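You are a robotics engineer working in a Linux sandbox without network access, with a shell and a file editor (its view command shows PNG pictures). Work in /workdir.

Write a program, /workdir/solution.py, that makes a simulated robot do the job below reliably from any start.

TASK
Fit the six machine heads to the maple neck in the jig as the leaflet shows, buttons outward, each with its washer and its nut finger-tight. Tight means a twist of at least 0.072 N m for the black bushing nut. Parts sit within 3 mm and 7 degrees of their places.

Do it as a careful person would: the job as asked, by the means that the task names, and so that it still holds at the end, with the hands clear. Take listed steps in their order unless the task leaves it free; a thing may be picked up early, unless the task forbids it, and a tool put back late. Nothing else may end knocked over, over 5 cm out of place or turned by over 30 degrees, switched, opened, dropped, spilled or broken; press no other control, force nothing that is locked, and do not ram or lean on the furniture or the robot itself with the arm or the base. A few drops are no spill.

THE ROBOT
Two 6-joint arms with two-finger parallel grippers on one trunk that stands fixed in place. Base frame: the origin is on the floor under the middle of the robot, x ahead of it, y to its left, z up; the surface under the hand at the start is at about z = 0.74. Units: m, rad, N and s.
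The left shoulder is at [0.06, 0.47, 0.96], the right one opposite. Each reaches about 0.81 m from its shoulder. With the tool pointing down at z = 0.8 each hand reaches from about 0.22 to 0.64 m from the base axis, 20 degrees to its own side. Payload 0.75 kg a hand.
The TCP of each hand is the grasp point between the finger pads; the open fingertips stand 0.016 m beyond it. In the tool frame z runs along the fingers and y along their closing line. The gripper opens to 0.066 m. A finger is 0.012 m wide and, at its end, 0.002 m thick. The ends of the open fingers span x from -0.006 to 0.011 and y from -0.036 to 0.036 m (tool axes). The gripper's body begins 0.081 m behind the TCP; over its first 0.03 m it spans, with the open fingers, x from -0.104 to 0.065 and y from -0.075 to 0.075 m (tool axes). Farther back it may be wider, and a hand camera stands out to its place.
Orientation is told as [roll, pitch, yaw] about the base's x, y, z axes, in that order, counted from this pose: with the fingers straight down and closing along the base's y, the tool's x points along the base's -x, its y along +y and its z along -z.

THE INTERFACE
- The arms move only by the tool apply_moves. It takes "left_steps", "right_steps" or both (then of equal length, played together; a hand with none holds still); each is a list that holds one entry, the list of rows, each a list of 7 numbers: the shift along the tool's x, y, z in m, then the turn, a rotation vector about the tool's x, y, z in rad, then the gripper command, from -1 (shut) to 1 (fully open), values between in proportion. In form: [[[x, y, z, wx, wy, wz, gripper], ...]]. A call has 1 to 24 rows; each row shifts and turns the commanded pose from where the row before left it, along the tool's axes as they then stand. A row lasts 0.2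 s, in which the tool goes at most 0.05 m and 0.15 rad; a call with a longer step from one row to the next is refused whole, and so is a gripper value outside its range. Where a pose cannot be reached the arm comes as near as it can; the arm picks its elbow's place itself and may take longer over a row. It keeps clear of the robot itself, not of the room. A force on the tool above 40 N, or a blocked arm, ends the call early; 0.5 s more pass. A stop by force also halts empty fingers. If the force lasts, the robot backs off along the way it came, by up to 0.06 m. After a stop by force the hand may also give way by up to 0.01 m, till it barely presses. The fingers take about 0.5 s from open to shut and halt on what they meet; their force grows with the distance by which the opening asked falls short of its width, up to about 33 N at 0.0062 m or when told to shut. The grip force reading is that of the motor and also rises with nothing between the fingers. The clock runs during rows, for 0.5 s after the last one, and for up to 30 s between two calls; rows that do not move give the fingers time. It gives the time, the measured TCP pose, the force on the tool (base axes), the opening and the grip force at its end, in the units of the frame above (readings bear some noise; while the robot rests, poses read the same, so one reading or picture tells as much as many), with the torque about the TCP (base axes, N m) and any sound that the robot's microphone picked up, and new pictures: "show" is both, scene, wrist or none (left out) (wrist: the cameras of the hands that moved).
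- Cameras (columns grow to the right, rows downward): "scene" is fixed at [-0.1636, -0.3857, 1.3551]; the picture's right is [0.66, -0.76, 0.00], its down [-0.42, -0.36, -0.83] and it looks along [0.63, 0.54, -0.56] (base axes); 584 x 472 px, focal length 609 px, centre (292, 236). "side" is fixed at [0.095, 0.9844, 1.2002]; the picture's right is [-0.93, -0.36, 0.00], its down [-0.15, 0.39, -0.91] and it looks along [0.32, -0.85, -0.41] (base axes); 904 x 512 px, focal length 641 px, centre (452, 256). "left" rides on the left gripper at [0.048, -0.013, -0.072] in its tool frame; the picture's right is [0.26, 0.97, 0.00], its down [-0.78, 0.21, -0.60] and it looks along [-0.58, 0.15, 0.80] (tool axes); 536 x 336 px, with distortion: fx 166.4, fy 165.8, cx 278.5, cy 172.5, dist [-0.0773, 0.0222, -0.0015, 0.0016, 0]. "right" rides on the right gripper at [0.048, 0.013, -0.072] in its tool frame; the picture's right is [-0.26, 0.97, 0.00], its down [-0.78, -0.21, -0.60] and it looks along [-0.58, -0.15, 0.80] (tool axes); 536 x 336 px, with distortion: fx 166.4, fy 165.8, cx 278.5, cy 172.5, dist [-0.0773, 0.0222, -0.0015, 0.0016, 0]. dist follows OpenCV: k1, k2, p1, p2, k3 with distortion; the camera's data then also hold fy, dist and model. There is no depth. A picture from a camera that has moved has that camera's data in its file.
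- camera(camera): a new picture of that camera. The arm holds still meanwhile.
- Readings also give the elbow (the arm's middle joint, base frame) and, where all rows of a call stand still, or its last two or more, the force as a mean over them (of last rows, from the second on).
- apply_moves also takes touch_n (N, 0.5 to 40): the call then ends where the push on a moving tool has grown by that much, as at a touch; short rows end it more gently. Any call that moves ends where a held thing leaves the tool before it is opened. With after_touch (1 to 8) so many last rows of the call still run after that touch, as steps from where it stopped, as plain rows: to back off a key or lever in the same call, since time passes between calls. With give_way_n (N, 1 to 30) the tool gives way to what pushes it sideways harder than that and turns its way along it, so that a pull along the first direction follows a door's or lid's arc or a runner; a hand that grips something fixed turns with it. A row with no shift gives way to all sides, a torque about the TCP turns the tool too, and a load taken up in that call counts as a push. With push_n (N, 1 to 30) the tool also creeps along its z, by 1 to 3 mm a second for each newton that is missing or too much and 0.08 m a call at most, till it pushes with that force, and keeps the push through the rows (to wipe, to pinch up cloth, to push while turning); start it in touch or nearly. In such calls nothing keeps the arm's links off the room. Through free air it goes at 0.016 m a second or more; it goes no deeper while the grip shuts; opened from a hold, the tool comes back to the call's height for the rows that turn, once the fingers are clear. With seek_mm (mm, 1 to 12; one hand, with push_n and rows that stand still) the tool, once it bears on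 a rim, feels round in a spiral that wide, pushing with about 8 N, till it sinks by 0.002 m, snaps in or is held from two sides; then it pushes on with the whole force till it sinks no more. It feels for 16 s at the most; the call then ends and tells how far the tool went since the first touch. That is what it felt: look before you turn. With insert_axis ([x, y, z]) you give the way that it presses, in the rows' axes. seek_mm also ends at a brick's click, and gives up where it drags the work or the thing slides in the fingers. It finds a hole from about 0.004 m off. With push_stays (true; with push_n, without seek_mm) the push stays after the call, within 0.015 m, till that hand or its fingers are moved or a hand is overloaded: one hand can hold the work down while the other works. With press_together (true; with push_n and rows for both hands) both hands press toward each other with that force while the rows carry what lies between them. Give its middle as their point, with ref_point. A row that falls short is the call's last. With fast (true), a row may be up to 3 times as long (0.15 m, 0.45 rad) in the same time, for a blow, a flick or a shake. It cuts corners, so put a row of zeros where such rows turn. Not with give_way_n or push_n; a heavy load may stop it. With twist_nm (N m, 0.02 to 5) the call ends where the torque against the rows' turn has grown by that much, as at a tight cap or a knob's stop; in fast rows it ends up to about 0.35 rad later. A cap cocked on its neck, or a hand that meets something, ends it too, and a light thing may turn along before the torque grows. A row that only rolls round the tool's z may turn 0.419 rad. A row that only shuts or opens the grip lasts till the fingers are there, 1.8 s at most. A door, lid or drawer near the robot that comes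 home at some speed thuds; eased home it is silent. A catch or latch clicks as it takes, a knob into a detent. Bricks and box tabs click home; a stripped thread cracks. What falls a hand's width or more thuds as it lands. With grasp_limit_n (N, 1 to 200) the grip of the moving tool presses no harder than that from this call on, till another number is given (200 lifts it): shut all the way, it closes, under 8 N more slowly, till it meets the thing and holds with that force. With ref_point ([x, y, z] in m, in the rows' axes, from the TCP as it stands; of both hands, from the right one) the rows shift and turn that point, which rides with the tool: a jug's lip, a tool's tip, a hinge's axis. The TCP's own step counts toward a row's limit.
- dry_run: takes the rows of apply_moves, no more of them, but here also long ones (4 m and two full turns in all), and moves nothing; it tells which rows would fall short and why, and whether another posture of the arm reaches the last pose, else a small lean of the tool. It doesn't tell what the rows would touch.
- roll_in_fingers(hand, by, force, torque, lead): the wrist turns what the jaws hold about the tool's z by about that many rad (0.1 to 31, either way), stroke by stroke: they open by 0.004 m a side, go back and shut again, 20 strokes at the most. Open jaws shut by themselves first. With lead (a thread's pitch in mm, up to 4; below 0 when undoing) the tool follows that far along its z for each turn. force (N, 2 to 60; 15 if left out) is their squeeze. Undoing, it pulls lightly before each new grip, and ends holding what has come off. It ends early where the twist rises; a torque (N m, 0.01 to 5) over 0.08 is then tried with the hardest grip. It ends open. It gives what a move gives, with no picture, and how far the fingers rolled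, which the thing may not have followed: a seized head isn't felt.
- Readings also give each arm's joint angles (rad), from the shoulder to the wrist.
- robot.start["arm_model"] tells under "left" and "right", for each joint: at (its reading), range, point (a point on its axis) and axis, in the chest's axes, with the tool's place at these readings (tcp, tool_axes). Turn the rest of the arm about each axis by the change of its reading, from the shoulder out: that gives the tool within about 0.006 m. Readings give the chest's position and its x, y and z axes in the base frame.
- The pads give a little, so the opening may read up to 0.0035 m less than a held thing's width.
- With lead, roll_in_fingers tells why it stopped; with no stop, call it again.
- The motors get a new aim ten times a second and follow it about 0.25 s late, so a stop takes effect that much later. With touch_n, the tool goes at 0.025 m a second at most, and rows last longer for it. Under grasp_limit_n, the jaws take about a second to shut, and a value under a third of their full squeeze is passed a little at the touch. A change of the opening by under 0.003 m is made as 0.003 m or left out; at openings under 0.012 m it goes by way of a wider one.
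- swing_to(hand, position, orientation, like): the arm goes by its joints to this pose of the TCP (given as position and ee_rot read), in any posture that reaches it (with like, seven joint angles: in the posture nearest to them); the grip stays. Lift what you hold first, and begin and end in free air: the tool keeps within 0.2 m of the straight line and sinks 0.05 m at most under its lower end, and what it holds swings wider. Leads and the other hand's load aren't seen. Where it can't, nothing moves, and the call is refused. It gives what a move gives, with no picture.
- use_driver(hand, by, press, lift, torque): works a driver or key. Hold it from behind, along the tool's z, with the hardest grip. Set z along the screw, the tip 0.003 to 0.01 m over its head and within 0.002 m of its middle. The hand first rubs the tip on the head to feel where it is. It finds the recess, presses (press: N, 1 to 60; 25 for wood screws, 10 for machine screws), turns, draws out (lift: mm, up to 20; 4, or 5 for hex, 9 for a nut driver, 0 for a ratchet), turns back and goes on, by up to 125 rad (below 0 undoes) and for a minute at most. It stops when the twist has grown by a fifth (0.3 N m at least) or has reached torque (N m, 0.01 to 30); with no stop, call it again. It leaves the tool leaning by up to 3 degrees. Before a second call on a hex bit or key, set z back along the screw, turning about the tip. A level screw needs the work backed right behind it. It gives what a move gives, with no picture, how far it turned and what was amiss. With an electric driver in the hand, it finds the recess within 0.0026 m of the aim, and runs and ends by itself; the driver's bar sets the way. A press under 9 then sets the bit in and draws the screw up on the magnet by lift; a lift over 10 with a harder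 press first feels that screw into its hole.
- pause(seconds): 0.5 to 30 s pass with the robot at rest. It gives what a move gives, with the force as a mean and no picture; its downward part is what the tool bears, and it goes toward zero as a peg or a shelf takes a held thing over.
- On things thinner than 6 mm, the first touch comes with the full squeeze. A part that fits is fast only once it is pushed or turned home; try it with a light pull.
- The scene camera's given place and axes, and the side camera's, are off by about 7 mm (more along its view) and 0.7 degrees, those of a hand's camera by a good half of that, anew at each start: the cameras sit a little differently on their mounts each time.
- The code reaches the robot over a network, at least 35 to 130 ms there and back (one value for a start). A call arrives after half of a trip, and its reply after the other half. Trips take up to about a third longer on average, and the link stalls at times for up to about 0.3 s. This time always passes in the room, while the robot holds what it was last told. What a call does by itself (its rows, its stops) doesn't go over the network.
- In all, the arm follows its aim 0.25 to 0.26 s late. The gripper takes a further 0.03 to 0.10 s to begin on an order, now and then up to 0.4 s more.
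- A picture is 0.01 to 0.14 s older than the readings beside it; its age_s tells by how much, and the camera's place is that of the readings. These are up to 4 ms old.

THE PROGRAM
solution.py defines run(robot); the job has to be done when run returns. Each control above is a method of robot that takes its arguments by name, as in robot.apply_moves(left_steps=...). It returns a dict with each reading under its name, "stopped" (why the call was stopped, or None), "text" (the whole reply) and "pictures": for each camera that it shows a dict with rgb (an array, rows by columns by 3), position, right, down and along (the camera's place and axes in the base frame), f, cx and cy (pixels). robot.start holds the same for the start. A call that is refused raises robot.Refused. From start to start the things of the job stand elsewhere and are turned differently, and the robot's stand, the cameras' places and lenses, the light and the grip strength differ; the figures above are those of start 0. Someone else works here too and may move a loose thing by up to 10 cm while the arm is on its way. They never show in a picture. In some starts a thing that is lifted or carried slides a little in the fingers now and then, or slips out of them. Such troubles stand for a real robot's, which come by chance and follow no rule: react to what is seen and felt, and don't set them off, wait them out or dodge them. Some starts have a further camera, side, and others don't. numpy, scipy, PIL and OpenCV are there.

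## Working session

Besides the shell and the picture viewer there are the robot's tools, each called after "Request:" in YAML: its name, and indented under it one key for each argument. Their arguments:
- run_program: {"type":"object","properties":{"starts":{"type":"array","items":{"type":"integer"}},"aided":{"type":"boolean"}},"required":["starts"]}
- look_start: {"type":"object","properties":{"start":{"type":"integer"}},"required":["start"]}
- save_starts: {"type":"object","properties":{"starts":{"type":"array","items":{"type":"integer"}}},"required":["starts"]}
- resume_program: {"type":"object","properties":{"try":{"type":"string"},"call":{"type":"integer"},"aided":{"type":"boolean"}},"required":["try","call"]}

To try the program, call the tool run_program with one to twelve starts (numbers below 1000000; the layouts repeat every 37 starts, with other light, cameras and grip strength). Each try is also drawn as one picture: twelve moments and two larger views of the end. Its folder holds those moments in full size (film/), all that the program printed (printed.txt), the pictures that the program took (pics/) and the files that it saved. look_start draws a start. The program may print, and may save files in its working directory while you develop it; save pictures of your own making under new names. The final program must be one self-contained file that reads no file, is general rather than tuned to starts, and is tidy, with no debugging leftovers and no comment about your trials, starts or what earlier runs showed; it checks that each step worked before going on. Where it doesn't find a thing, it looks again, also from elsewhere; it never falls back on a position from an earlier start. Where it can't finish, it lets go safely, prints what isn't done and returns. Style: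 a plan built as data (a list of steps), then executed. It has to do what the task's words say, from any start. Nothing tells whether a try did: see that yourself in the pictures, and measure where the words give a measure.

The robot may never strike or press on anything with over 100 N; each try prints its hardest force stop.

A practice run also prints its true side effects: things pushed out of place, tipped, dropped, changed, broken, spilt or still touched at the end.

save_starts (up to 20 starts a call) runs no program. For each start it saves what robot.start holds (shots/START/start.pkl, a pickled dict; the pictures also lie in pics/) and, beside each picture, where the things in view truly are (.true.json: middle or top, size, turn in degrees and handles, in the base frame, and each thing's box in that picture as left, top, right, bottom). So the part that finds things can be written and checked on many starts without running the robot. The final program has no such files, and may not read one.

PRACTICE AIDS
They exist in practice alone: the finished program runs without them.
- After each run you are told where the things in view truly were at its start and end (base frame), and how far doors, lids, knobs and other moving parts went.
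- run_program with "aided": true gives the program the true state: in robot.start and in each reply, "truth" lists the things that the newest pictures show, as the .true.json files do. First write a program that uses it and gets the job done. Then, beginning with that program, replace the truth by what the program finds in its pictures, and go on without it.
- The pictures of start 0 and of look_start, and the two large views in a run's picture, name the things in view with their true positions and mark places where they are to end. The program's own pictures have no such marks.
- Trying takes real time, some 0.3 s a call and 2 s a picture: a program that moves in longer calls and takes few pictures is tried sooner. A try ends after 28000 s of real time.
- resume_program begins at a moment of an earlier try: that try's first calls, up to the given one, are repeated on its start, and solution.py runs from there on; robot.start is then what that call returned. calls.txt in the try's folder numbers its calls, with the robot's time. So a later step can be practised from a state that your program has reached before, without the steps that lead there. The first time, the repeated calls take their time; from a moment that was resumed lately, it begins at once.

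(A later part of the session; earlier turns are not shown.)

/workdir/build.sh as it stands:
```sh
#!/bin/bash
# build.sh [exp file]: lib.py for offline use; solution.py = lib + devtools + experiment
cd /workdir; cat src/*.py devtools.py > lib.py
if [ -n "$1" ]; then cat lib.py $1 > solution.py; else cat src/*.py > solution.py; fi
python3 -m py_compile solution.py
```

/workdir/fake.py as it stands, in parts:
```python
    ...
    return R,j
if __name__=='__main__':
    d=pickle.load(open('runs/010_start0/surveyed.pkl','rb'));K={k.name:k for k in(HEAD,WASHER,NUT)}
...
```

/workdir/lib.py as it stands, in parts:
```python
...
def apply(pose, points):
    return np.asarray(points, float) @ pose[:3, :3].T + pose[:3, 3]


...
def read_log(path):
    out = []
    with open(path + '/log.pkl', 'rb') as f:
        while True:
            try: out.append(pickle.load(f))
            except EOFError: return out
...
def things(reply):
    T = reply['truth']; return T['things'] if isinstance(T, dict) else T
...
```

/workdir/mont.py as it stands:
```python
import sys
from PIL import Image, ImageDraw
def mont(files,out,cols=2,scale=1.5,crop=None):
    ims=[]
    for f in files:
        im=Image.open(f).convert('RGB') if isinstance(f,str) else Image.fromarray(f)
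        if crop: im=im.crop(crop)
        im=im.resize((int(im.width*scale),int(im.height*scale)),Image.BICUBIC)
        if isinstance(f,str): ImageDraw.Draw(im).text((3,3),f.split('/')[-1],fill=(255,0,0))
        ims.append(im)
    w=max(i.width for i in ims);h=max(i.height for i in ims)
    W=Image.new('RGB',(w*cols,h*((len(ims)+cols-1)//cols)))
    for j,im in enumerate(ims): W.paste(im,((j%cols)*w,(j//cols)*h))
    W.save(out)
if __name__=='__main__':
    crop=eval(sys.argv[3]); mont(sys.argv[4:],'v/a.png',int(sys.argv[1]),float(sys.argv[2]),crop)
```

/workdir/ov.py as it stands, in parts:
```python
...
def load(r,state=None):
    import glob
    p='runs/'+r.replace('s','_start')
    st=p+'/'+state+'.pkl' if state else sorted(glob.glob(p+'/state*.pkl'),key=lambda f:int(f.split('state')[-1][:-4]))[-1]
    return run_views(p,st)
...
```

```bash
cd /workdir && cat src/g_job.py src/j_run.py
```

```text
# ------------------------------------------------------------------------------------ finding and carrying

SEATS = [frame(pocket - np.sign(pocket[0]) * np.array([2 * MM, 0, 0]) + POCKET_FLOOR * UP, rot_z(0.0 if pocket[0] > 0 else np.pi))
         for pocket in POCKETS]
POSTS = [seat[:3, 3] * [1, 1, 0] for seat in SEATS]
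MISSEATED = [frame([0, 0, 4 * MM])] + [frame(2 * MM * UP + 1.5 * MM * along(way), rot(-0.17 * along(way + np.pi / 2))) for way in np.arange(4) * np.pi / 2]
SURVEY = [(-0.13, 0.6), (-0.13, 0.44), (0.05, 0.4), (-0.13, 0.28), (0.05, 0.18), (-0.13, 0.12), (-0.13, -0.02), (-0.11, -0.14), (0.06, -0.12)]
BENCH_X, BENCH_Y = np.arange(-0.25, 0.17, 1.25 * MM), np.arange(-0.23, 0.69, 1.25 * MM)
SPOTS = [np.array([x, y, 0.0]) for x in (-0.125, -0.105, -0.085) for y in np.arange(-0.15, 0.4, 0.015)]
RELAY_PRICE = 3.0
TURNING_HEIGHT, NUT_OPENING, TIGHTENING_GRIP, LEAD = 42.5 * MM, 23 * MM, 27, MM / (2 * np.pi)
START_STEPS, STROKE_STEPS = (2, 4, 8, 12), (2, 4, 6, 8, 16, 24)


def blocks_of(part):
    return [apply(part.pose, piece.corners) for piece in part.kind.pieces if not piece.hole]


def apart(a, b):
    return np.hypot(*(a - b)[:2])


def lowest_tip(arm):
    return min(apply(arm.pose, finger_corners(arm.width, side)[:4])[:, 2].min() for side in (-1, 1))


def hand_heading(pose):
    return heading_of(np.cross(pose[:3, 1], UP))


def tilt_index(pose):
    return np.abs(TILTS - np.arccos(min(1.0, -pose[2, 2]))).argmin()


class Job(Cell):
    """What is known of the parts, and the steps that fit them."""

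    def __init__(self, robot):
        super().__init__(robot)
        self.loose, self.fitted, self.neck = [], {}, None
        self.hand = None            # the arm that holds a small part, the part and its pose in the fingers
        self.trail = []             # the way that the hand has come with the neck
        self.misses = []            # the places and headings of grips that failed

    def ground(self, *without):
        trunk = apply(self.arms[0].base, slab(-0.1, 0.175, -0.7, 0.7, 0.84))
        parts = [part for part in [*self.loose, *self.fitted.values(), self.neck] if part and part not in without]
        return Ground(FIXTURES + [trunk] + [block for part in parts for block in blocks_of(part)])

    def lacking(self, kind):
        return len(POSTS) - sum(part.kind is kind for part in [*self.loose, *self.fitted.values()])

    def loose_in(self, views, ys):
        seen = find_parts(views, BENCH_X, ys, self.ground(*self.loose, *self.fitted.values()))
        return [part for part in seen if all(apart(part.place, done.place) > 0.013 for done in self.fitted.values())]

    def survey(self, kinds=(HEAD, WASHER, NUT)):
        """Look over the bench, and again from elsewhere while parts of these kinds are lacking."""
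        views, self.views = self.views, []
        for shift, swing in ((0.0, 0.0), (0.07, 0.6), (-0.04, -0.6)):
            views += [self.look_at([x, y + shift, 0], swing=swing) for x, y in SURVEY]
            if self.neck is None:
                self.find_neck(views)
            self.loose = self.loose_in(views, BENCH_Y)
            log('survey', [self.lacking(kind) for kind in (HEAD, WASHER, NUT)], [(p.kind.name[-4:], mm(p.place), round(p.quality, 2), 'leans' * int(p.leans)) for p in self.loose])
            dump_views(views)
            if all(self.lacking(kind) <= 0 for kind in kinds):
                return

    def look_round(self, place):
        """Look again at the bench round `place`, and take what is seen there for what was known."""
        views = [self.look_at(np.clip(place * [1, 1, 0] + [0, y, 0], [-0.13, -0.14, 0], [0.06, 0.6, 0])) for y in (-0.06, 0.06)]
        seen = self.loose_in(views, BENCH_Y[np.abs(BENCH_Y - place[1]) < 0.2])
        self.loose = seen + [part for part in self.loose if apart(part.place, place) > 0.05 and all(apart(part.place, other.place) > 0.012 for other in seen)]
        log('looked round', mm(place), [self.lacking(kind) for kind in (HEAD, WASHER, NUT)], [(p.kind.name[-4:], mm(p.place), round(p.quality, 2)) for p in seen])

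    def free_spots(self, kind, ground, count=6):
        """Clear places on the bench that both hands reach well."""
        room = np.vstack([prism(ring(radius), 0) for radius in (0, 8, 15, 22 if kind is HEAD else 18)])
        spots = sorted(SPOTS, key=lambda spot: max(np.linalg.norm(spot - arm.root) for arm in self.arms) + 0.05 * min(ground.crowding(spot + room), 99))
        chosen = []
        for spot in spots:
            if all(np.linalg.norm(spot - other) > 0.028 for other in chosen):
                chosen.append(spot)
        return chosen[:count]

    def plan_carry(self, kind, target, leaving):
        """The best way to get a loose part to `target`; it may first lead to a spot where the part is handed over or turned."""
        if not any(part.kind is kind for part in self.loose):
            self.survey([kind])
        parts = [part for part in self.loose if part.kind is kind]
        parts = [part for part in parts if apart(part.place, target[:3, 3]) < 0.02] or parts
        taking = {(arm, part): taking_costs(arm, part, ground) for part in parts for ground in [self.ground(part)] for arm in self.arms}
        for ((_, part), costs), (place, heading) in itertools.product(taking.items(), self.misses):
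            costs += (apart(part.place, place) < 0.012) * (1.0 + 2.0 * (np.abs(wrap(HEADINGS - heading)) < 25 * DEG))
        options = [Carry(np.inf, *[None] * 6)]
        options += [best_carry(arm, part, costs, target, leaving[arm]) for (arm, part), costs in taking.items() if kind is HEAD or not part.leans]
        if taking and cheapest(options).cost > RELAY_PRICE + min(costs.min() for costs in leaving.values()) + 1.0:
            ground = self.ground()
            for spot in self.free_spots(kind, ground):
                there = {arm: grip_costs(arm, kind, spot, ground) for arm in self.arms}
                for yaw in HEADINGS[::2] if kind is HEAD else [0.0]:
                    laid = Part(kind, frame(spot, rot_z(yaw)))
                    onward = cheapest([best_carry(arm, laid, there[arm], target, leaving[arm]) for arm in self.arms]).cost
                    onward += RELAY_PRICE + ground.crowding(np.vstack(blocks_of(laid)) * [1, 1, 0])
                    first = cheapest([best_carry(arm, part, costs, laid.pose, there[arm]) for (arm, part), costs in taking.items()])
                    options.append(first._replace(cost=first.cost + onward))
        carry = cheapest(options)
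        if carry.cost == np.inf:
            self.loose = [part for part in self.loose if part.kind is not kind]
            raise Setback(f"no {kind.name} is found within reach")
        log('carry', kind.name, round(carry.cost, 1), carry.arm.side, round(carry.tilt / DEG), round(carry.heading / DEG), round(wrap(carry.turn) / DEG), mm(carry.part.place), mm(carry.target))
        return carry

    def fetch(self, kind, target, leaving=None):
        """Pick up a part that is to go to the pose `target`; gives the axes that the part is to have there."""
        leaving = leaving or {arm: grip_costs(arm, kind, target[:3, 3], self.ground()) for arm in self.arms}
        for _ in range(4):
            carry = self.plan_carry(kind, target, leaving)
            yaw = carry.part.yaw
            self.take(carry)
            if kind is not HEAD:
                yaw = carry.part.yaw + wrap(carry.heading - hand_heading(carry.arm.pose))
            goal = frame(carry.target, rot_z(yaw + carry.turn))
            if np.array_equal(carry.target, target[:3, 3]):
                return goal[:3, :3]
            self.lay_down(goal)
        raise Setback(f"the {kind.name} does not come within reach")

    def relocate(self, part, view, radius=7 * MM):
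        score, pose = seek(view, part, radius, (-0.1, 0.0, 0.1) if part.kind.period else (0.0,))
        found = fit_part([view], Part(part.kind, pose), ON_BENCH * [1, 1, 0.2, 1, 1, 1])
        log('  hover', mm(found.place - part.place), round(score, 2), round(found.quality, 2), tru(view.arm, part.kind.name, part.place))
        if found.quality < 0.5:
            self.misses.append((part.place.copy(), hand_heading(view.tips)))
            self.look_round(part.place)
            raise Setback(f"the {part.kind.name} is not where it was")
        part.pose, part.quality = found.pose, found.quality

    def touch_down(self, arm, goal, look=False):
        """Lower the fingertips at `goal` until they stand on what is under them."""
        arm.move(shifted(goal, -1.5 * MM * UP), stride=0.002, free=False)
        for _ in range(4):
            before = arm.pose[2, 3]
            arm.move(shifted(goal, (before - goal[2, 3] - 3 * MM) * UP), stride=0.002, free=False, rest=1, look=look)
            log('  touch', mm(arm.pose[:3, 3] - goal[:3, 3]), np.round(arm.efforts(), 1))
            if before - arm.pose[2, 3] < 0.4 * MM:
                return

    def take(self, carry):
        arm, part, yaw = carry.arm, carry.part, carry.part.yaw
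        kind, grip = part.kind, GRIPS[part.kind.name]
        if not part.leans:
            part.pose = frame(foothold(part), rot_z(yaw))

        def goal():
            heading = carry.heading + (wrap(part.yaw - yaw) if kind is HEAD else wrap(part.yaw - carry.heading, kind.period) if kind is NUT else 0)
            return grip_pose(kind, part.place if kind is HEAD else foothold(part), heading, carry.tilt)

        arm.opening = grip.opening
        above = self.snap(arm, shifted(goal(), (HOVER + 8 * MM * (kind is HEAD)) * UP))
        self.relocate(part, above)
        for height in (HOVER - 8 * MM, 10 * MM, 4 * MM):
            arm.move(shifted(goal(), height * UP), stride=0.005)
        if kind is HEAD:
            arm.move(goal(), stride=0.002, free=False)
            part.pose = fit_part([above, arm.look()], part, ON_BENCH * [0.3, 0.3, 2, 1, 1, 0.2], spans=(2, 1.5, 1)).pose
        for attempt in range(3 * (kind is not HEAD)):
            arm.settle(shifted(goal(), 4 * MM * UP), across=1.0 * MM, height=2.5 * MM, turn=2 * DEG, tries=3)
            self.touch_down(arm, goal(), look=True)
            sight, rise = unit(part.place - above.pose[:3, 3]), np.clip(lowest_tip(arm) - part.floor, -3 * MM, 3 * MM)
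            found = fit_part([arm.seen()], Part(kind, shifted(part.pose, sight * rise / sight[2])), ON_BENCH * [0.15, 0.15, 0.2, 1, 1, 0.2], spans=(2, 1.5, 1))
            log('  near', mm(found.place - part.place), round(found.quality, 2))
            if found.quality > 0.6:
                part.pose, part.floor = found.pose, part.floor + rise
            miss = (inverse(goal()) @ arm.pose)[:3, 3]
            if abs(miss[0]) < 1.6 * MM * np.cos(carry.tilt) and abs(miss[1]) < 2.5 * MM and arm.pose[2, 3] < goal()[2, 3] + 1.5 * MM or attempt == 2:
                break
            arm.move(shifted(goal(), 5 * MM * UP), stride=0.003)
        width = arm.grip(0.0, force=grip.force)
        if kind is not HEAD:
            part.pose = frame(foothold(part), rot_z(part.yaw))
        held = inverse(arm.pose) @ part.pose
        log('  gripped', mm(width), mm(held[:3, 3]))
        held = frame(held[:3, 3] * [1, 0, 1], rot(np.cross(held[:3, 2], held[:3, 2] * [1, 0, 1])) @ held[:3, :3] if part.leans else held[:3, :3])
        if abs(width - grip.width) > 2 * MM:
            arm.grip(grip.opening)
            self.misses.append((part.place.copy(), carry.heading))
            self.look_round(part.place)
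            raise Setback(f"the fingers missed the {kind.name}")
        self.loose.remove(part)
        self.hand = (arm, part, held)

    def holds(self):
        arm, part, _ = self.hand
        return arm.width > GRIPS[part.kind.name].width - 3 * MM

    def bring(self, pose):
        """Carry the held part to `pose`, and look how it sits in the fingers."""
        self.inspect(self.snap(self.hand[0], self.holding_at(pose)))

    def inspect(self, view):
        """Take the held part's pose in the fingers from the view, where the view shows it well enough."""
        arm, part, held = self.hand
        if not self.holds():
            raise Setback(f"the {part.kind.name} slipped out of the fingers")
        fingers = [apply(view.tips, finger_corners(view.width, side, 0.04)) for side in (-1, 1)]
        spread = np.r_[1.5 * MM, 0.1 * MM, 0.3 * MM, 0.02, 0.2 if part.kind is WASHER else 0.03, 0.03]
        slides = [(0, 0), (-3, 0), (3, 0), (-6, 0), (6, 0)] + [(x, z) for z in (2, 4, 7) for x in (0, -3, 3) if part.kind is not WASHER]
        best = Part(part.kind, view.tips @ held)
        for x, z in slides:
            seen = fit_part([view], Part(part.kind, view.tips @ shifted(held, [x * MM, 0, z * MM])), spread, axes=view.tips[:3, :3], hidden_by=fingers)
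            best = seen if seen.quality > best.quality + 0.1 else best
            if best.quality > 0.75:
                break
        log('  in hand', mm((inverse(view.tips) @ best.pose - held)[:3, 3]), np.round(rotvec(view.tips[:3, :3].T @ best.pose[:3, :3] @ held[:3, :3].T) / DEG), round(best.quality, 2), mm(arm.width), mm(best.place), tru(arm, part.kind.name, best.place))
        if best.quality > 0.65:
            seen = inverse(view.tips) @ best.pose
            self.hand = (arm, part, frame(seen[:3, 3], held[:3, :3]) if part.kind is WASHER else seen)

    def holding_at(self, pose, rise=0.0):
        """The fingertips' pose that has the held part `rise` above `pose`."""
        return shifted(pose @ inverse(self.hand[2]), rise * UP)

    def carried(self):
        return self.hand[0].pose @ self.hand[2]

    def let_go(self, pose):
        if not self.holds():
            raise Setback(f"the {self.hand[1].kind.name} slipped out of the fingers")
        (arm, part, _), self.hand = self.hand, None
        arm.grip(GRIPS[part.kind.name].opening)
        return Part(part.kind, pose)

    def lay_down(self, pose):
        arm = self.hand[0]
        self.bring(shifted(pose, 0.02 * UP))
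        arm.move(self.holding_at(pose, 5 * MM), stride=0.005)
        self.touch_down(arm, self.holding_at(pose))
        self.loose.append(self.let_go(frame(self.carried()[:3, 3] * [1, 1, 0], rot_z(heading_of(self.carried()[:, 0])))))
        self.rise(arm, 0.075)

    def put_aside(self):
        """Lay the held part on a free spot."""
        (arm, part, held), ground = self.hand, self.ground()
        tilt = tilt_index(inverse(held))
        _, spot, costs = cheapest([(costs.min(), spot, costs) for spot in self.free_spots(part.kind, ground)
                                   for costs in [grip_costs(arm, part.kind, spot, ground)[tilt]]])
        self.lay_down(frame(spot, rot_z(HEADINGS[costs.argmin()] - hand_heading(inverse(held)))))

    def recover(self):
        """After a setback: put down what is held, and look for what has fallen."""
        if self.trail:
            self.take_neck_back()
        if self.hand and self.holds():
            self.put_aside()
        if self.hand:
            (arm, part, _), self.hand = self.hand, None
            place = arm.pose[:3, 3]
            log('LOST', part.kind.name, mm(place))
            arm.grip(GRIPS[part.kind.name].opening)
            self.look_round(place)

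    def stand_clear(self):
        for arm in sorted(self.arms, key=lambda arm: -arm.pose[2, 3]):
            arm.grip(max(arm.opening, NUT_OPENING))
            self.park(arm)

    # Machine heads.

    def lower_head(self, seat):
        """Work the held head into its pocket; tells whether it has sunk to the floor."""
        arm = self.hand[0]
        miss = lambda: mm(untwist(inverse(seat) @ self.carried()) * [1, 1, 1, .0573, .0573, .0573])
        arm.move(self.holding_at(seat, 8 * MM), stride=0.004)
        arm.settle(self.holding_at(seat, 7 * MM), across=0.45 * MM, turn=0.7 * DEG)
        log('  above', miss())
        arm.move(self.holding_at(seat, -2 * MM), stride=0.002, free=False)
        log('  down', miss())
        for radius in (1.0 * MM, 1.6 * MM, 2.2 * MM):
            if self.carried()[2, 3] > POCKET_FLOOR + 1.5 * MM:
                arm.move(*[self.holding_at(seat @ frame(radius * along(t), rot_z(2 * DEG * np.sin(1.5 * t))), -3 * MM) for t in np.linspace(0, 4 * np.pi, 20)],
                         self.holding_at(seat, -2 * MM), free=False)
                log('  wiggled', miss())
        return self.carried()[2, 3] < POCKET_FLOOR + 2.0 * MM

    def seat_head(self, index):
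        seat = SEATS[index]
        self.fetch(HEAD, seat, {arm: grip_costs(arm, HEAD, seat[:3, 3], self.ground(*[part for part in self.loose if apart(part.place, seat[:3, 3]) < 0.02])) for arm in self.arms})
        arm = self.hand[0]
        self.bring(shifted(seat, 0.02 * UP))
        if not self.lower_head(seat):
            arm.move(self.holding_at(seat, 0.02), stride=0.004)
            self.inspect(arm.look())
            self.lower_head(seat)
        head = self.let_go(seat)
        views = [arm.look()]
        self.rise(arm, 0.075)
        views.append(arm.look())
        spread, sunk = np.r_[0.6 * MM, 0.6 * MM, 0.15 * MM, 0.005, 0.005, 0.03], HEAD._replace(pieces=head_pieces(3.9))
        seated = fit_part(views, Part(sunk, seat), spread, (2, 1.5, 1))
        other = max((fit_part(views, Part(HEAD, seat @ way), 2 * spread, (2, 1.5, 1)) for way in MISSEATED), key=lambda part: part.quality)
        log('  seated?', round(seated.quality, 2), round(other.quality, 2), tru(arm, 'head', seat[:3, 3]))
        if seated.quality < max(0.4, other.quality - 0.03):
            self.loose.append(Part(HEAD, other.pose, other.quality, other.place[2]))
            raise Setback("the machine head does not sit in its pocket")
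        self.fitted[HEAD.name, index] = head


# ------------------------------------------------------------------------------------------------ the plan

Step = namedtuple("Step", "what action arguments", defaults=((),))
PLACES = range(len(POSTS))
PLAN = [Step("find the jig", Job.find_jig),
        Step("calibrate the arms on the jig", Job.calibrate),
        Step("find the parts", Job.survey),
        *[Step(f"seat machine head {k + 1}", Job.seat_head, (k,)) for k in PLACES],
        Step("lay the neck over the posts", Job.lower_neck),
        Step("align the neck", Job.align_neck),
        *[Step(f"fit washer {k + 1}", Job.fit_washer, (k,)) for k in PLACES],
        *[Step(f"{verb} nut {k + 1}", action, (k,)) for k in PLACES for verb, action in (("start", Job.start_nut), ("tighten", Job.tighten_nut))]]
ATTEMPTS = 6


def attempt(job, what, action, *arguments):
    """Tells whether the action went through."""
    try:
        action(job, *arguments)
    except (Setback, job.robot.Refused) as trouble:
        print(f"{what}: {trouble}")
        return False
    return True


def carry_out(job, step):
    for _ in range(ATTEMPTS):
        if attempt(job, step.what, step.action, *step.arguments):
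            return True
        if not any(attempt(job, "recover", Job.recover) for _ in range(2)):
            break
    return False


def run(robot):
    job = Job(robot)
    undone = list(itertools.dropwhile(lambda step: carry_out(job, step), PLAN))
    attempt(job, "stand clear", Job.stand_clear)
    print("Not done: " + ", ".join(step.what for step in undone) if undone else "All six machine heads are fitted.")
```

```bash
cd /workdir && cat src/h_neck.py src/i_posts.py exp.py devtools.py
```

```text
    # The neck is too heavy for an outstretched arm, so one end of it always stays propped.

    def find_neck(self, views):
        """Tells whether the views show the neck, lying on the bench or with its heel on the rest."""
        score, pose = spot_neck(views, np.arange(-0.07, 0.33, 2 * MM), np.arange(-0.4, 0.4, 2 * MM))
        if score > 0.5:
            tip, prop = apply(pose, [[0, NECK_TIP, 0], [0, (REST_FRONT - pose[1, 3]) / pose[1, 1], 0]])
            propped = abs(prop[0]) < 0.045
            neck = fit_neck(views, lying(tip, prop + REST_TOP * propped * UP, NECK_TIP), np.r_[5 * MM, 5 * MM, 2 * MM, 0.005, 0.01, 0.05])
            log('neck', round(score, 2), mm(untwist(neck.pose)), round(neck.quality, 2))
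            if neck.quality > 0.6:
                self.neck = neck
                return True
        return False

    def look_for_neck(self):
        places = [apply(self.neck.pose, [-0.02, 0.03, 0])] * bool(self.neck) + [np.array([0.1, y, 0]) for y in (0.05, -0.08, 0.18)]
        if not any(self.find_neck([self.look_at(place, 0.22, arm=self.arms[0] if place[1] > 0 else None)]) for place in places):
            raise Setback("the neck is not in sight")

    def grasp_neck(self, arm, hold):
        arm.opening = FULL_OPENING
        view = self.snap(arm, shifted(self.neck.pose @ hold, 0.045 * UP))
        seen = fit_part([view], self.neck, np.r_[5 * MM, 5 * MM, 2 * MM, 0.002, 0.002, 0.01], (8, 6, 4, 3, 2), axes=self.neck.pose[:3, :3], trace=neck_outlines)
        log('hover', mm(untwist(inverse(self.neck.pose @ frame(hold[:3, 3])) @ seen.pose @ frame(hold[:3, 3]))), round(seen.quality, 2))
        if seen.quality < 0.5:
            raise Setback("the neck is not where it was")
        self.neck.pose = shifted(self.neck.pose, (seen.pose @ hold - self.neck.pose @ hold)[:3, 3] * [1, 1, 0.5])
        goal = self.neck.pose @ hold
        for height in (25 * MM, 8 * MM):
            arm.move(shifted(goal, height * UP), stride=0.005)
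        arm.move(goal, stride=0.002, free=False)
        width = arm.grip(0.0, force=200)
        log('gripped', mm(width), mm(arm.pose[:3, 3] - goal[:3, 3]))
        if not 0.036 < width < 0.06:
            self.release_neck(arm)
            raise Setback("the fingers missed the neck")

    def carry_neck(self, arm, hold, pose, prop, stride=0.008, free=True):
        self.trail.append((arm.pose, arm.load))
        arm.load = borne(hold[1, 3], prop)
        stopped = arm.move(pose @ hold, stride=stride, free=free)
        log('  carried', mm(arm.pose[:3, 3] - (pose @ hold)[:3, 3]), mm(rotvec(arm.pose[:3, :3] @ (pose @ hold)[:3, :3].T)), np.round(arm.efforts(), 1), round(np.linalg.norm(arm.reply['left_ft_force'])), mm(arm.width), stopped)
        if stopped or np.linalg.norm((arm.pose - pose @ hold)[:3, 3]) > 0.014 or arm.width < 0.036:
            raise Setback("the neck did not follow")

    def take_neck_back(self):
        arm = self.arms[0]
        for pose, load in self.trail[::-1]:
            if arm.width > 0.036:
                arm.move(pose, stride=0.008)
                arm.load = load
        self.release_neck(arm)

    def release_neck(self, arm):
        arm.load, self.trail = 0.0, []
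        arm.move(arm.pose)
        arm.grip(FULL_OPENING)
        self.rise(arm, 0.1)

    def heel_rests(self):
        self.look_for_neck()
        return abs(apply(self.neck.pose, [0, REST_BACK - self.neck.place[1], 0])[0]) < 0.025

    def rest_heel(self):
        arm = self.arms[0]
        if not self.heel_rests():
            hold = best_hold(arm, self.ground(self.neck), (0.44, 0.48, 0.52), np.arange(0, 41, 8), heel_course(self.neck.pose))
            self.grasp_neck(arm, hold)
            for pose, prop, _ in heel_course(self.neck.pose)[1:]:
                self.carry_neck(arm, hold, pose, prop)
            self.neck.pose = pose
            self.release_neck(arm)
            if not self.heel_rests():
                raise Setback("the heel is not on the rest")

    def watch_headstock(self, eye, guess):
        view = eye.look()
        spread = np.r_[8 * MM, 8 * MM, 8 * MM, 0.01, 0.03, 0.03]
        best = Part(NECK, guess)
        for x, y in itertools.product((0, -4 * MM, 4 * MM, -9 * MM, 9 * MM), repeat=2):
            seen = fit_part([view], Part(NECK, shifted(guess, [x, y, 0])), spread, (5, 4, 3, 2, 1.5), trace=functools.partial(neck_outlines, reach=0.15))
            best = max(best, seen, key=lambda part: part.quality)
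            if best.quality > 0.75:
                break
        log('  seen', mm(untwist(best.pose)), 'expected', mm(best.place - guess[:3, 3]), round(best.quality, 2), tru(eye, 'neck', best.place))
        if best.quality < 0.55:
            raise Setback("the headstock is not in sight")
        return best.pose

    def lower_neck(self):
        """Lift the headstock over the posts and thread it down, while the other hand's camera watches."""
        arm, eye = self.arms
        self.rest_heel()
        hold = best_hold(arm, self.ground(self.neck), (0.17, 0.2, 0.23), np.arange(20, 41, 5), headstock_course(self.neck.pose))
        self.grasp_neck(arm, hold)
        self.trail.append((arm.pose, 0.0))
        hold = inverse(self.neck.pose) @ arm.pose
        eye.opening = FULL_OPENING
        self.travel(eye, self.vantage(eye, np.array([0.01, 0.0, 0.075]), 0.17, -0.5, aside=0.3), height=0.15, yields=False)
        for pose, prop, _ in headstock_course(self.neck.pose)[1:]:
            self.carry_neck(arm, hold, pose, prop)
            if pose[2, 3] > POST_TOP:
                seen = self.watch_headstock(eye, arm.pose @ inverse(hold))
                hold = inverse(seen) @ arm.pose
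        for height in (0.07, 0.066, 0.066, 0.056, 0.05, 0.04, 0.03, 0.021):
            pose = lying([0, 0, height], [apply(seen, [0, REST_BACK, 0])[0], REST_BACK, REST_TOP])
            self.carry_neck(arm, hold, pose, REST_BACK, stride=0.003, free=height > POST_TOP)
            if height > POST_TOP:
                arm.settle(pose @ hold, across=0.6 * MM, turn=0.5 * DEG, tries=4)
            for radius in (1.5 * MM, 2.5 * MM, None):
                seen = self.watch_headstock(eye, arm.pose @ inverse(hold))
                hold = inverse(seen) @ arm.pose
                if height > POST_TOP or seen[2, 3] < max(height, REST_TOP) + 4.5 * MM:
                    break
                if radius is None:
                    raise Setback("the posts do not enter the holes")
                log('  shake', height)
                arm.move(*[shifted(pose @ hold, radius * along(t) - 2 * MM * UP) for t in np.linspace(0, 4 * np.pi, 20)], pose @ hold, free=False)
        self.neck.pose = frame(REST_TOP * UP)
        self.release_neck(arm)

    def align_neck(self):
        """See that the neck lies down on the heads, and nudge its heel to the middle of the rest."""
        arm, home = self.arms[0], frame(REST_TOP * UP)
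        for _ in range(4):
            views = [self.look_at([0, y, WASHER_SEAT], 0.19) for y in (0.0, 0.22, 0.45)]
            neck = fit_neck(views, home, np.r_[4 * MM, 4 * MM, 3 * MM, 0.005, 0.01, 0.03])
            middle = apply(neck.pose, [0, 0.24, 0])
            log('aligned?', mm(untwist(neck.pose)), mm(middle), round(neck.quality, 2), tru(views[-1].arm, 'neck', middle))
            if neck.quality < 0.55 or np.linalg.norm(neck.place - home[:3, 3]) > 4 * MM:
                raise Setback("the neck does not lie on the machine heads")
            if abs(middle[0]) < 1.5 * MM:
                self.neck = Part(NECK, home)
                return
            self.neck, straight = neck, lying(neck.place, [0, REST_BACK, REST_TOP])
            hold = best_hold(arm, self.ground(neck), (0.4, 0.44, 0.48), np.arange(0, 41, 8), [(neck.pose, 0.0, False), (straight, 0.0, False)])
            self.grasp_neck(arm, hold)
            goal = shifted(arm.pose, ((straight - neck.pose) @ hold)[:3, 3] * [1, 0, 0])
            arm.move(goal, stride=0.002)
            arm.settle(goal, across=1.0 * MM, height=3 * MM, turn=2 * DEG, tries=5)
            self.release_neck(arm)
        raise Setback("the heel does not stay in the middle of the rest")

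    # Washers and nuts.

    def post_costs(self, kind, index, height):
        """For each arm, the cost of each tilt and heading of the hand with a part `height` up the post."""
        ground = self.ground(*[self.fitted.get((each.name, index)) for each in (HEAD, WASHER, NUT)])
        return {arm: grip_costs(arm, kind, POSTS[index] + height * UP, ground) for arm in self.arms}

    def slip_over(self, pose):
        """Pass the held ring over the post at `pose` and centre it there, clear above the threaded sleeve."""
        arm = self.hand[0]
        self.bring(shifted(pose, (POST_TOP + 16 * MM) * UP))
        for _ in range(3):
            arm.move(self.holding_at(pose, POST_TOP + 6 * MM), stride=0.004)
            arm.settle(self.holding_at(pose, POST_TOP + 5 * MM), across=0.8 * MM, height=2.5 * MM, turn=1.5 * DEG, tries=6)
            arm.move(self.holding_at(pose, ROUND_POST + MM), stride=0.003, free=False)
            log('  over', mm((self.carried() - pose)[:3, 3]), np.round(arm.efforts(), 1))
            arm.settle(self.holding_at(pose, ROUND_POST), across=0.45 * MM, turn=1.0 * DEG, tries=6)
            log('  centred', mm((self.carried() - pose)[:3, 3]), np.round(arm.efforts(), 1), mm(arm.width))
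            if self.holds() and self.carried()[2, 3] < POST_TOP - 2 * MM:
                return
            arm.move(self.holding_at(pose, POST_TOP + 16 * MM), stride=0.004)
            self.inspect(arm.look())
        raise Setback("the post does not go through the hole")

    def seen_on_post(self, view, kind, index, height, doubt=0.3 * MM):
        """The part as the view shows it about `height` up the post."""
        shaft = [prism(ring(4.5), height / MM + kind.height / MM, 47.5) + POSTS[index], prism(ring(3.0), 47.5, 59) + POSTS[index]]
        spread = np.r_[0.7 * MM, 0.7 * MM, doubt, 0.02, 0.02, 0.3]
        tries = [fit_part([view], Part(kind, frame(POSTS[index] + height * UP, rot_z(yaw))), spread, (2, 1.5, 1), hidden_by=shaft * (kind is WASHER))
                 for yaw in ((0.0, 0.35, 0.7) if kind is NUT else (0.0,))]
        part = max(tries, key=lambda part: part.quality)
        log('  on post', kind.name, mm(part.place - POSTS[index]), round(part.yaw / DEG), round(part.quality, 2), tru(view.arm, kind.name, part.place))
        return part

    def press_washer(self, index):
        """Work a washer that hangs on the sleeve's shoulder down with the half-shut fingers; gives the arm and how low they came."""
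        costs = self.post_costs(NUT, index, NUT_SEAT + MM)
        arm = min(self.arms, key=lambda arm: costs[arm].min())
        i, j = np.unravel_index(costs[arm].argmin(), costs[arm].shape)
        pose = grip_pose(NUT, POSTS[index], HEADINGS[j], TILTS[i])
        arm.opening = 12.5 * MM
        self.travel(arm, shifted(pose, (POST_TOP + 5 * MM) * UP), height=0.07)
        arm.move(shifted(pose, ROUND_POST * UP), stride=0.003)
        arm.settle(shifted(pose, ROUND_POST * UP), across=0.6 * MM, height=2.5 * MM, turn=2 * DEG, tries=6)
        arm.move(shifted(pose, (NUT_SEAT + 3 * MM) * UP), stride=0.002, free=False)
        arm.move(*[shifted(pose, 1.5 * MM * along(t) + (NUT_SEAT + MM) * UP) for t in np.linspace(0, 4 * np.pi, 16)], shifted(pose, NUT_SEAT * UP), free=False)
        height = (arm.pose - pose)[2, 3]
        log('  pressed', mm((arm.pose - pose)[:3, 3]), np.round(arm.efforts(), 1))
        arm.move(shifted(pose, ROUND_POST * UP), stride=0.003, free=False)
        arm.opening = GRIPS[WASHER.name].opening
        return arm, height

    def fit_washer(self, index):
        seat, arm, height = frame(POSTS[index] + WASHER_SEAT * UP), None, np.inf
        if (WASHER.name, index) not in self.fitted:
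            axes = self.fetch(WASHER, seat, self.post_costs(WASHER, index, THREAD_START))
            arm = self.hand[0]
            self.slip_over(frame(POSTS[index], axes))
            self.fitted[WASHER.name, index] = self.let_go(seat)
        for _ in range(3):
            if arm:
                self.rise(arm, 0.075)
                if self.seen_on_post(arm.look(), WASHER, index, WASHER_SEAT).quality > (0.7 if height > NUT_SEAT + 2 * MM else 0.5):
                    return
            arm, height = self.press_washer(index)
        if self.seen_on_post(self.look_at(seat[:3, 3], 0.13), WASHER, index, WASHER_SEAT).quality < 0.5:
            del self.fitted[WASHER.name, index]
            raise Setback("the washer does not lie on the headstock")

    def start_nut(self, index):
        """Set a nut on the sleeve and turn it until a light pull shows that the thread has it."""
        poses = self.post_costs(NUT, index, THREAD_START - 2 * MM)
        strokes = {arm: np.array([stroke_costs(costs, steps) + 6 / steps for steps in START_STEPS]) for arm, costs in poses.items()}
        axes = self.fetch(NUT, frame(POSTS[index] + NUT_SEAT * UP), {arm: costs.min(0) for arm, costs in strokes.items()})
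        arm, first = self.hand[0], frame(POSTS[index], axes)
        hand = self.holding_at(first)
        stroke = START_STEPS[strokes[arm][:, tilt_index(hand), np.abs(wrap(HEADINGS - hand_heading(hand))).argmin()].argmin()] * HEADINGS[1]
        way = [first @ frame(axes=rot_z(-turn)) for turn in np.linspace(0, stroke, 2 + int(stroke / 0.08))]
        self.slip_over(first)
        arm.grip(0.0, force=200)
        where = lambda: (mm((self.carried() - first)[:3, 3]), np.round(arm.efforts(), 1), mm(arm.width))
        for radius in np.array([0, 1.2, 2.0, 1.2]) * MM:
            arm.move(self.holding_at(first, THREAD_START - 2.5 * MM), stride=0.002, free=False)
            if radius:
                arm.move(*[self.holding_at(shifted(first, radius * (1 - t / 16) * along(t)), THREAD_START - 2.5 * MM) for t in np.linspace(0, 4 * np.pi, 16)], free=False)
            log('  down', *where())
            arm.move(*[self.holding_at(pose, THREAD_START - 2.5 * MM) for pose in way], free=False)
            log('  turned', round(stroke / DEG), *where())
            low = arm.pose[2, 3]
            arm.move(self.holding_at(way[-1], THREAD_START + 4.5 * MM), stride=0.002, free=False)
            log('  pulled', *where())
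            if arm.pose[2, 3] - low < 2.8 * MM and self.carried()[2, 3] < THREAD_START + 3 * MM:
                arm.move(self.holding_at(way[-1], THREAD_START), stride=0.002, free=False)
                self.fitted[NUT.name, index] = self.let_go(shifted(way[-1], (THREAD_START - stroke * LEAD) * UP))
                return
            arm.move(*[self.holding_at(pose, THREAD_START + 5 * MM) for pose in way[::-1]])
            arm.settle(self.holding_at(first, THREAD_START + 5 * MM), across=0.45 * MM, tries=5)
        raise Setback("the thread does not take the nut")

    def tighten_nut(self, index):
        """Turn the nut down stroke by stroke, until the fingers begin to ride over its corners."""
        post, nut, step = POSTS[index] + TURNING_HEIGHT * UP, self.fitted[NUT.name, index], HEADINGS[1]
        price, arm, steps, i, j = cheapest([(costs.min(), arm, steps, *np.unravel_index(costs.argmin(), costs.shape))
                                            for arm, poses in self.post_costs(NUT, index, TURNING_HEIGHT).items()
                                            for steps in STROKE_STEPS for costs in [stroke_costs(poses, steps) + 16 / steps]])
        log('strokes', round(price, 1), arm.side, steps * 7.5, round(TILTS[i] / DEG), round(HEADINGS[j] / DEG))
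        if price == np.inf:
            raise Setback("the nut is out of reach")

        def at(turn):
            return grip_pose(NUT, post, HEADINGS[j] - turn, TILTS[i])

        def sweep(start, end):
            return [at(turn) for turn in np.linspace(start, end, 2 + int(abs(end - start) / 0.099))[1:]]

        arm.opening = NUT_OPENING
        self.travel(arm, shifted(at(0.0), 0.025 * UP), height=0.068)
        arm.move(at(0.0), stride=0.004)
        here, tight = 0.0, False
        for _ in range(int(8 * 2 * np.pi / (steps * step))):
            start = (HEADINGS[j] - nut.yaw + step) % NUT.period - step
            start = max(0.0, start) if start < (steps - 2) * step else 0.0
            arm.move(*sweep(here, start), free=False)
            miss = mm((arm.pose - at(start))[:3, 3])
            arm.settle(at(start), across=1.5 * MM, height=1.5 * MM, turn=2 * DEG, tries=4)
            miss2 = mm((arm.pose - at(start))[:3, 3])
            widths, here = [arm.grip(0.0, force=TIGHTENING_GRIP)], start
            free_run = start + (nut.place[2] - NUT_SEAT - 0.45 * MM) / LEAD
            ends = np.linspace(start, steps * step, 1 + max(1, round(steps - start / step)))[1:]
            for end in ends[(ends > free_run) | (ends == ends[-1])]:
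                arm.move(*sweep(here, end), free=False)
                widths, here = widths + [arm.width], end
                if widths[-1] > min(widths) + 0.55 * MM:
                    tight = 12 * MM < min(widths) < 13.7 * MM
                    break
            log(f'  {(THREAD_START - nut.place[2]) * 1000:.2f}', round(start / DEG), round(here / DEG), miss, miss2, mm((arm.pose - at(here))[:3, 3]), mm(widths)[:1], mm(widths)[1:][-4:], arm.reply[arm.side + '_torque'][2], arm.reply['stopped'] or '')
            arm.grip(NUT_OPENING)
            nut.pose = nut.pose @ frame((start - here) * LEAD * UP, rot_z(start - here))
            if tight:
                break
        self.rise(arm, 0.075)
        view = arm.look()
        low, high = (self.seen_on_post(view, NUT, index, height, 1.5 * MM) for height in (NUT_SEAT, NUT_SEAT + 4.5 * MM))
        seen = max(low, high, key=lambda part: part.quality)
        if not tight or seen.quality > 0.6 and seen.place[2] > NUT_SEAT + 2 * MM:
            nut.pose = seen.pose if seen.quality > 0.6 else nut.pose
            raise Setback("the nut is not tight on its washer")
_run=run
def run(robot):
    global PLAN
    PLAN=[s for s in PLAN if not s.what.startswith('tighten') or s.what[-1] in '2']
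    global carry_out
    co=carry_out
    def carry_out(job,step):
        log('==',step.what,round(ROBOT[0].last['t']));ok=co(job,step)
        save_state(job,f'state{ROBOT[0].n}',quiet=True)
        return ok
    try:_run(record(robot))
    except Exception:traceback.print_exc(file=sys.stdout)
    log('cpu',round(time.process_time()))
    print(' '*2000+'.')
from scipy.optimize import least_squares
import pickle, time, os, sys, traceback
np.set_printoptions(precision=1, suppress=True, linewidth=200)
class FakeRobot:
    def __init__(self, start): self.start = start
def mm(v): return np.round(np.asarray(v) * 1000, 1).tolist()
def dump_view(v): return dict(rgb=v.rgb.astype(np.uint8), focal=v.focal, centre=v.centre, dist=v.dist, side=v.arm.side, q=v.q, width=v.width, pose=v.pose, tips=v.tips)
def load_view(d, arms=None):
    v = View.__new__(View); v.__dict__.update(d); v.arm = arms[d['side']] if arms else None; return v
class Recorder:
    """wraps the robot, logs every call and reply"""
    def __init__(self, robot):
        self._r, self.start, self.Refused, self.n, self.last = robot, robot.start, robot.Refused, 0, robot.start
        self._f = open('log.pkl', 'wb'); pickle.dump(('start', {}, dict(robot.start)), self._f)
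    def __getattr__(self, name):
        def call(**kw):
            r = getattr(self._r, name)(**kw); self.n += 1; self.last = r
            pickle.dump((name, kw, dict(r)), self._f); self._f.flush(); return r
        return call
def read_log(path):
    out = []
    with open(path + '/log.pkl', 'rb') as f:
        while True:
            try: out.append(pickle.load(f))
            except EOFError: return out
class Replay:
    class Refused(Exception): pass
    def __init__(self, path):
        self.log = read_log(path); self.last = self.start = self.log[0][2]; self.n = 0
    def __getattr__(self, name):
        def call(**kw):
            self.n += 1
            if self.n >= len(self.log): raise SystemExit('end of log')
            assert self.log[self.n][0] == name, (self.n, name)
            self.last = self.log[self.n][2]; return self.last
        return call
def things(reply):
    T = reply['truth']; return T['things'] if isinstance(T, dict) else T
def dev_cell(robot, cal='/workdir/v/cal0.pkl'):
    c = Cell(robot)
    for a, (e, b) in zip(c.arms, pickle.load(open(cal, 'rb'))): a.errors, a.base = e, b
    return c
def true_of(c, T, word, near):
    t = min((t for t in T if word in t['name']), key=lambda t: np.hypot(*(np.array(t['centre'][:2]) - near)))
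    return apply(c.arms[0].base, np.array(t['centre']) + [.0007, .0015, .0008]), t['yaw'] * DEG
ROBOT=[None]
def log(*a): print(f"[{getattr(ROBOT[0],'n',0)}]",*a)
def record(robot):
    if not isinstance(robot,Replay): robot=Recorder(robot)
    ROBOT[0]=robot; return robot
def save_state(job,name,quiet=False):
    d=dict(cal=[(a.errors,a.base,a.lead,a.opening) for a in job.arms],loose=[(p.kind.name,p.pose,p.floor) for p in job.loose],fitted={k:p.pose for k,p in job.fitted.items()},neck=job.neck and job.neck.pose,parked=[a.side for a in job.parked],model=job.robot.start['arm_model'],n=ROBOT[0].n)
    pickle.dump(d,open(name+".pkl","wb"));quiet or log("saved",name)
def load_state(robot,path):
    d=pickle.load(open(path,'rb'));robot.start.setdefault('arm_model',d['model']);job=Job(robot);K={k.name:k for k in(HEAD,WASHER,NUT)}
    for a,c in zip(job.arms,d['cal']):a.errors,a.base,a.lead,a.opening=c
    job.loose=[Part(K[k],p,0,*f) for k,p,*f in d["loose"]];job.fitted={k:Part(K[k[0]],p) for k,p in d['fitted'].items()};job.neck=None if d['neck'] is None else Part(NECK,d['neck']);job.parked={a for a in job.arms if a.side in d['parked']}
    return job
def run_views(path,state):
    L=read_log(path);d=pickle.load(open(state,'rb'));R=FakeRobot(L[0][2]);R.start.setdefault('arm_model',d['model']);arms={};V={}
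    for s,c in zip(('left','right'),d['cal']):
        a=Arm(R,s);a.errors,a.base=c[:2];arms[s]=a
    for n,(name,kw,r) in enumerate(L):
        if n and r.get('pictures') and 'left_position' in r:
            for s in r['pictures']:
                if s in arms: arms[s].read(r);V[n]=View(r['pictures'][s],arms[s])
    return V,L
def draw(view,parts,centre=None,half=40,scale=5,hidden_by=(),trace=None):
    c=view.project(parts[0].place if centre is None else centre).round().astype(int)
    pad=cv2.copyMakeBorder(view.rgb.astype(np.uint8),half*3,half*3,half*3,half*3,cv2.BORDER_CONSTANT);x0,y0=np.clip(c,-half,[536+half,336+half])+half*2
    im=cv2.resize(pad[y0:y0+2*half,x0:x0+2*half],None,fx=scale,fy=scale,interpolation=cv2.INTER_CUBIC)
    for part,col in zip(parts,[(255,0,0),(0,255,0),(0,0,255),(255,0,255),(0,255,255),(255,255,0)]*3):
        for _,_,px,_ in (trace or outlines)(view,part.kind.pieces,part.pose,hidden_by):
            for p in px: cv2.circle(im,tuple(np.round((p-c+half+.5)*scale-.5).astype(int).tolist()),1,col,-1)
    return im
def tru(arm,word,near,r=None,off=(.0007,.0045,.0003)):
    r=r or arm.reply
    try:T=[t for t in things(r) if word in t['name']]
    except Exception: return None
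    if not T:return None
    t=min(T,key=lambda t:np.linalg.norm(apply(arm.base,np.array(t['centre'])+off)-near))
    return mm(apply(arm.base,np.array(t['centre'])+off)),t['yaw'],t['tilt']

def dump_views(views):
    try:
        n=getattr(ROBOT[0],'n',0)
        if isinstance(ROBOT[0],Recorder): pickle.dump([dump_view(v) for v in views],open(f'views{n}.pkl','wb'))
    except Exception as e: print('dump',e)
```

```bash
cd /workdir && cat ov.py pv.py && for s in 1 2 6 7 9 10 12 17 20 25 32 36; do echo "s$s: $(grep -E 'survey \[' runs/026_start$s/printed.txt | cut -c1-26 | tr '\n' ' ')"; ls runs/026_start$s/views* | tr '\n' ' '; echo; done; nproc; free -g
```

```text
# overlay helper: from ov import *; V,L=load('026s6','state67')
from lib import *
from mont import mont
def load(r,state=None):
    import glob
    p='runs/'+r.replace('s','_start')
    st=p+'/'+state+'.pkl' if state else sorted(glob.glob(p+'/state*.pkl'),key=lambda f:int(f.split('state')[-1][:-4]))[-1]
    return run_views(p,st)
def at(V,n):
    while n not in V:n-=1
    return V[n]
def lab(im,t):
    im=np.ascontiguousarray(im);cv2.putText(im,str(t),(3,14),0,.5,(255,0,0),1);return im
import sys,pickle,numpy as np,cv2
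from mont import mont
def read_log(path):
    out=[]
    with open(path+'/log.pkl','rb') as f:
        while True:
            try: out.append(pickle.load(f))
            except EOFError: return out
# usage: pv.py cols scale run:n,n,n run:n
cols,scale=int(sys.argv[1]),float(sys.argv[2]);ims=[]
for a in sys.argv[3:]:
    r,ns=a.split(':');L=read_log('runs/'+r.replace('s','_start'))
    for n in ns.split(','):
        n=int(n)
        while not L[n][2].get('pictures'):n-=1
        for k,p in L[n][2]['pictures'].items():
            im=np.ascontiguousarray(p['rgb']).astype(np.uint8).copy();cv2.putText(im,f'{r}:{n} {k}',(3,14),0,.45,(255,0,0),1);ims.append(im)
mont(ims,'v/a.png',cols,scale)
s1: [46] survey [0, 0, 1] [('h [59] survey [0, 0, 1] [('h [71] survey [0, 0, 0] [('h 
runs/026_start1/views46.pkl runs/026_start1/views59.pkl runs/026_start1/views71.pkl 
s2: [39] survey [0, 0, 0] [('h 
runs/026_start2/views39.pkl 
s6: [39] survey [0, 1, 0] [('h [52] survey [0, 1, 1] [('h [67] survey [1, 1, 1] [('h 
runs/026_start6/views39.pkl runs/026_start6/views52.pkl runs/026_start6/views67.pkl 
s7: [39] survey [0, 0, 0] [('h [142] survey [0, 1, 0] [(' [156] survey [0, 1, 0] [(' [169] survey [0, 1, 0] [(' [182] survey [0, 1, 0] [(' [195] survey [0, 1, 0] [(' 
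runs/026_start7/views142.pkl runs/026_start7/views156.pkl runs/026_start7/views169.pkl runs/026_start7/views182.pkl runs/026_start7/views195.pkl runs/026_start7/views39.pkl 
s9: [41] survey [1, 0, 1] [('h [58] survey [0, 0, 0] [('h 
runs/026_start9/views41.pkl runs/026_start9/views58.pkl 
s10: [43] survey [0, 0, 0] [('h 
runs/026_start10/views43.pkl 
s12: [39] survey [1, 0, 1] [('h [52] survey [0, 0, 1] [('h [66] survey [0, 0, 1] [('h 
runs/026_start12/views39.pkl runs/026_start12/views52.pkl runs/026_start12/views66.pkl 
s17: [39] survey [0, 0, 0] [('h [517] survey [0, 0, 0] [(' [529] survey [0, 0, 1] [(' [541] survey [0, 0, 1] [(' [553] survey [0, 0, 1] [(' [565] survey [0, 0, 0] [(' [577] survey [0, 0, 1] [(' 
runs/026_start17/views39.pkl runs/026_start17/views517.pkl runs/026_start17/views529.pkl runs/026_start17/views541.pkl runs/026_start17/views553.pkl runs/026_start17/views565.pkl runs/026_start17/views577.pkl 
s20: [43] survey [0, 1, 0] [('h [54] survey [0, 1, 0] [('h [66] survey [0, 0, 1] [('h 
runs/026_start20/views43.pkl runs/026_start20/views54.pkl runs/026_start20/views66.pkl 
s25: [39] survey [0, 0, 1] [('h [52] survey [0, 0, 0] [('h 
runs/026_start25/views39.pkl runs/026_start25/views52.pkl 
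s32: [38] survey [0, 0, 0] [('h [251] survey [1, 0, 0] [(' [267] survey [1, 0, 0] [(' [279] survey [1, 0, 0] [(' [291] survey [1, 0, 0] [(' [307] survey [1, 0, 0] [(' [319] survey [1, 0, 0] [(' [331] survey [1, 0, 0] [(' [347] survey [1, 0, 0] [(' [359] survey [1, 0, 0] [(' [371] survey [1, 0, 0] [(' [387] survey [1, 0, 0] [(' [399] survey [1, 0, 0] [(' [411] survey [1, 0, 0] [(' [427] survey [1, 0, 0] [(' [439] survey [1, 0, 0] [(' [451] survey [1, 0, 0] [(' [467] survey [1, 0, 0] [(' [479] survey [1, 0, 0] [(' 
runs/026_start32/views251.pkl runs/026_start32/views267.pkl runs/026_start32/views279.pkl runs/026_start32/views291.pkl runs/026_start32/views307.pkl runs/026_start32/views319.pkl runs/026_start32/views331.pkl runs/026_start32/views347.pkl runs/026_start32/views359.pkl runs/026_start32/views371.pkl runs/026_start32/views38.pkl runs/026_start32/views387.pkl runs/026_start32/views399.pkl runs/026_start32/views411.pkl runs/026_start32/views427.pkl runs/026_start32/views439.pkl runs/026_start32/views451.pkl runs/026_start32/views467.pkl runs/026_start32/views479.pkl 
s36: [39] survey [0, 0, 1] [('h [51] survey [0, 0, 1] [('h [65] survey [0, 0, 0] [('h 
runs/026_start36/views39.pkl runs/026_start36/views51.pkl runs/026_start36/views65.pkl 
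2
               total        used        free      shared  buff/cache   available
Mem:               3           0           3           0           0           3
Swap:              0           0           0
```

```bash
cd /workdir && cat > t29.py <<'E'
# survey evaluation: cache truth + views
from lib import *
import glob
OFF=np.array((.0007,.0045,.0003))
def prep(r):
    p='runs/'+r.replace('s','_start');L=read_log(p)
    sts=sorted(glob.glob(p+'/state*.pkl'),key=lambda f:int(f.split('state')[-1][:-4]))
    d=pickle.load(open(sts[2],'rb'));n=d['n'];base=d['cal'][0][1]
    T={}
    for name,kw,rep in L[:n+1]:
        if rep.get('truth'):
            for t in things(rep):
                c=apply(base,np.array(t['centre'])+OFF);k=t['name']
                if any(w in k for w in('head','washer','nut')) and 'neck' not in k:
                    key=next((q for q in T if q[0]==k and np.linalg.norm(np.array(q[1])-c)<.003),(k,tuple(c)));T[key]=t
    vs=[f for f in sorted(glob.glob(p+'/views*.pkl'),key=lambda f:int(f.split('views')[-1][:-4])) if int(f.split('views')[-1][:-4])<=n]
    pickle.dump(dict(T=[(k[0],np.array(k[1]),t['yaw'],t['tilt']) for k,t in T.items()],views=vs,state=sts[2],start={k:v for k,v in L[0][2].items() if k not in('pictures','truth')}),open(f'v/sv_{r}.pkl','wb'))
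    print(r,len(T),sorted(set(k[0] for k in T)),vs)
if __name__=='__main__':
    for r in sys.argv[1:]:prep(r)
E
./build.sh exp.py; python3 t29.py 026s1 026s2 026s6 026s7 026s9 026s10 026s12 026s17 026s20 026s25 026s32 026s36
```

```text
026s1 15 ['black bushing nut', 'black machine head', 'steel washer'] ['runs/026_start1/views46.pkl', 'runs/026_start1/views59.pkl', 'runs/026_start1/views71.pkl']
026s2 15 ['black bushing nut', 'black machine head', 'steel washer'] ['runs/026_start2/views39.pkl']
026s6 15 ['black bushing nut', 'black machine head', 'steel washer'] ['runs/026_start6/views39.pkl', 'runs/026_start6/views52.pkl', 'runs/026_start6/views67.pkl']
026s7 15 ['black bushing nut', 'black machine head', 'steel washer'] ['runs/026_start7/views39.pkl']
026s9 15 ['black bushing nut', 'black machine head', 'steel washer'] ['runs/026_start9/views41.pkl', 'runs/026_start9/views58.pkl']
026s10 15 ['black bushing nut', 'black machine head', 'steel washer'] ['runs/026_start10/views43.pkl']
026s12 15 ['black bushing nut', 'black machine head', 'steel washer'] ['runs/026_start12/views39.pkl', 'runs/026_start12/views52.pkl', 'runs/026_start12/views66.pkl']
026s17 15 ['black bushing nut', 'black machine head', 'steel washer'] ['runs/026_start17/views39.pkl']
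026s20 15 ['black bushing nut', 'black machine head', 'steel washer'] ['runs/026_start20/views43.pkl', 'runs/026_start20/views54.pkl', 'runs/026_start20/views66.pkl']
026s25 15 ['black bushing nut', 'black machine head', 'steel washer'] ['runs/026_start25/views39.pkl', 'runs/026_start25/views52.pkl']
026s32 15 ['black bushing nut', 'black machine head', 'steel washer'] ['runs/026_start32/views38.pkl']
026s36 15 ['black bushing nut', 'black machine head', 'steel washer'] ['runs/026_start36/views39.pkl', 'runs/026_start36/views51.pkl', 'runs/026_start36/views65.pkl']
```

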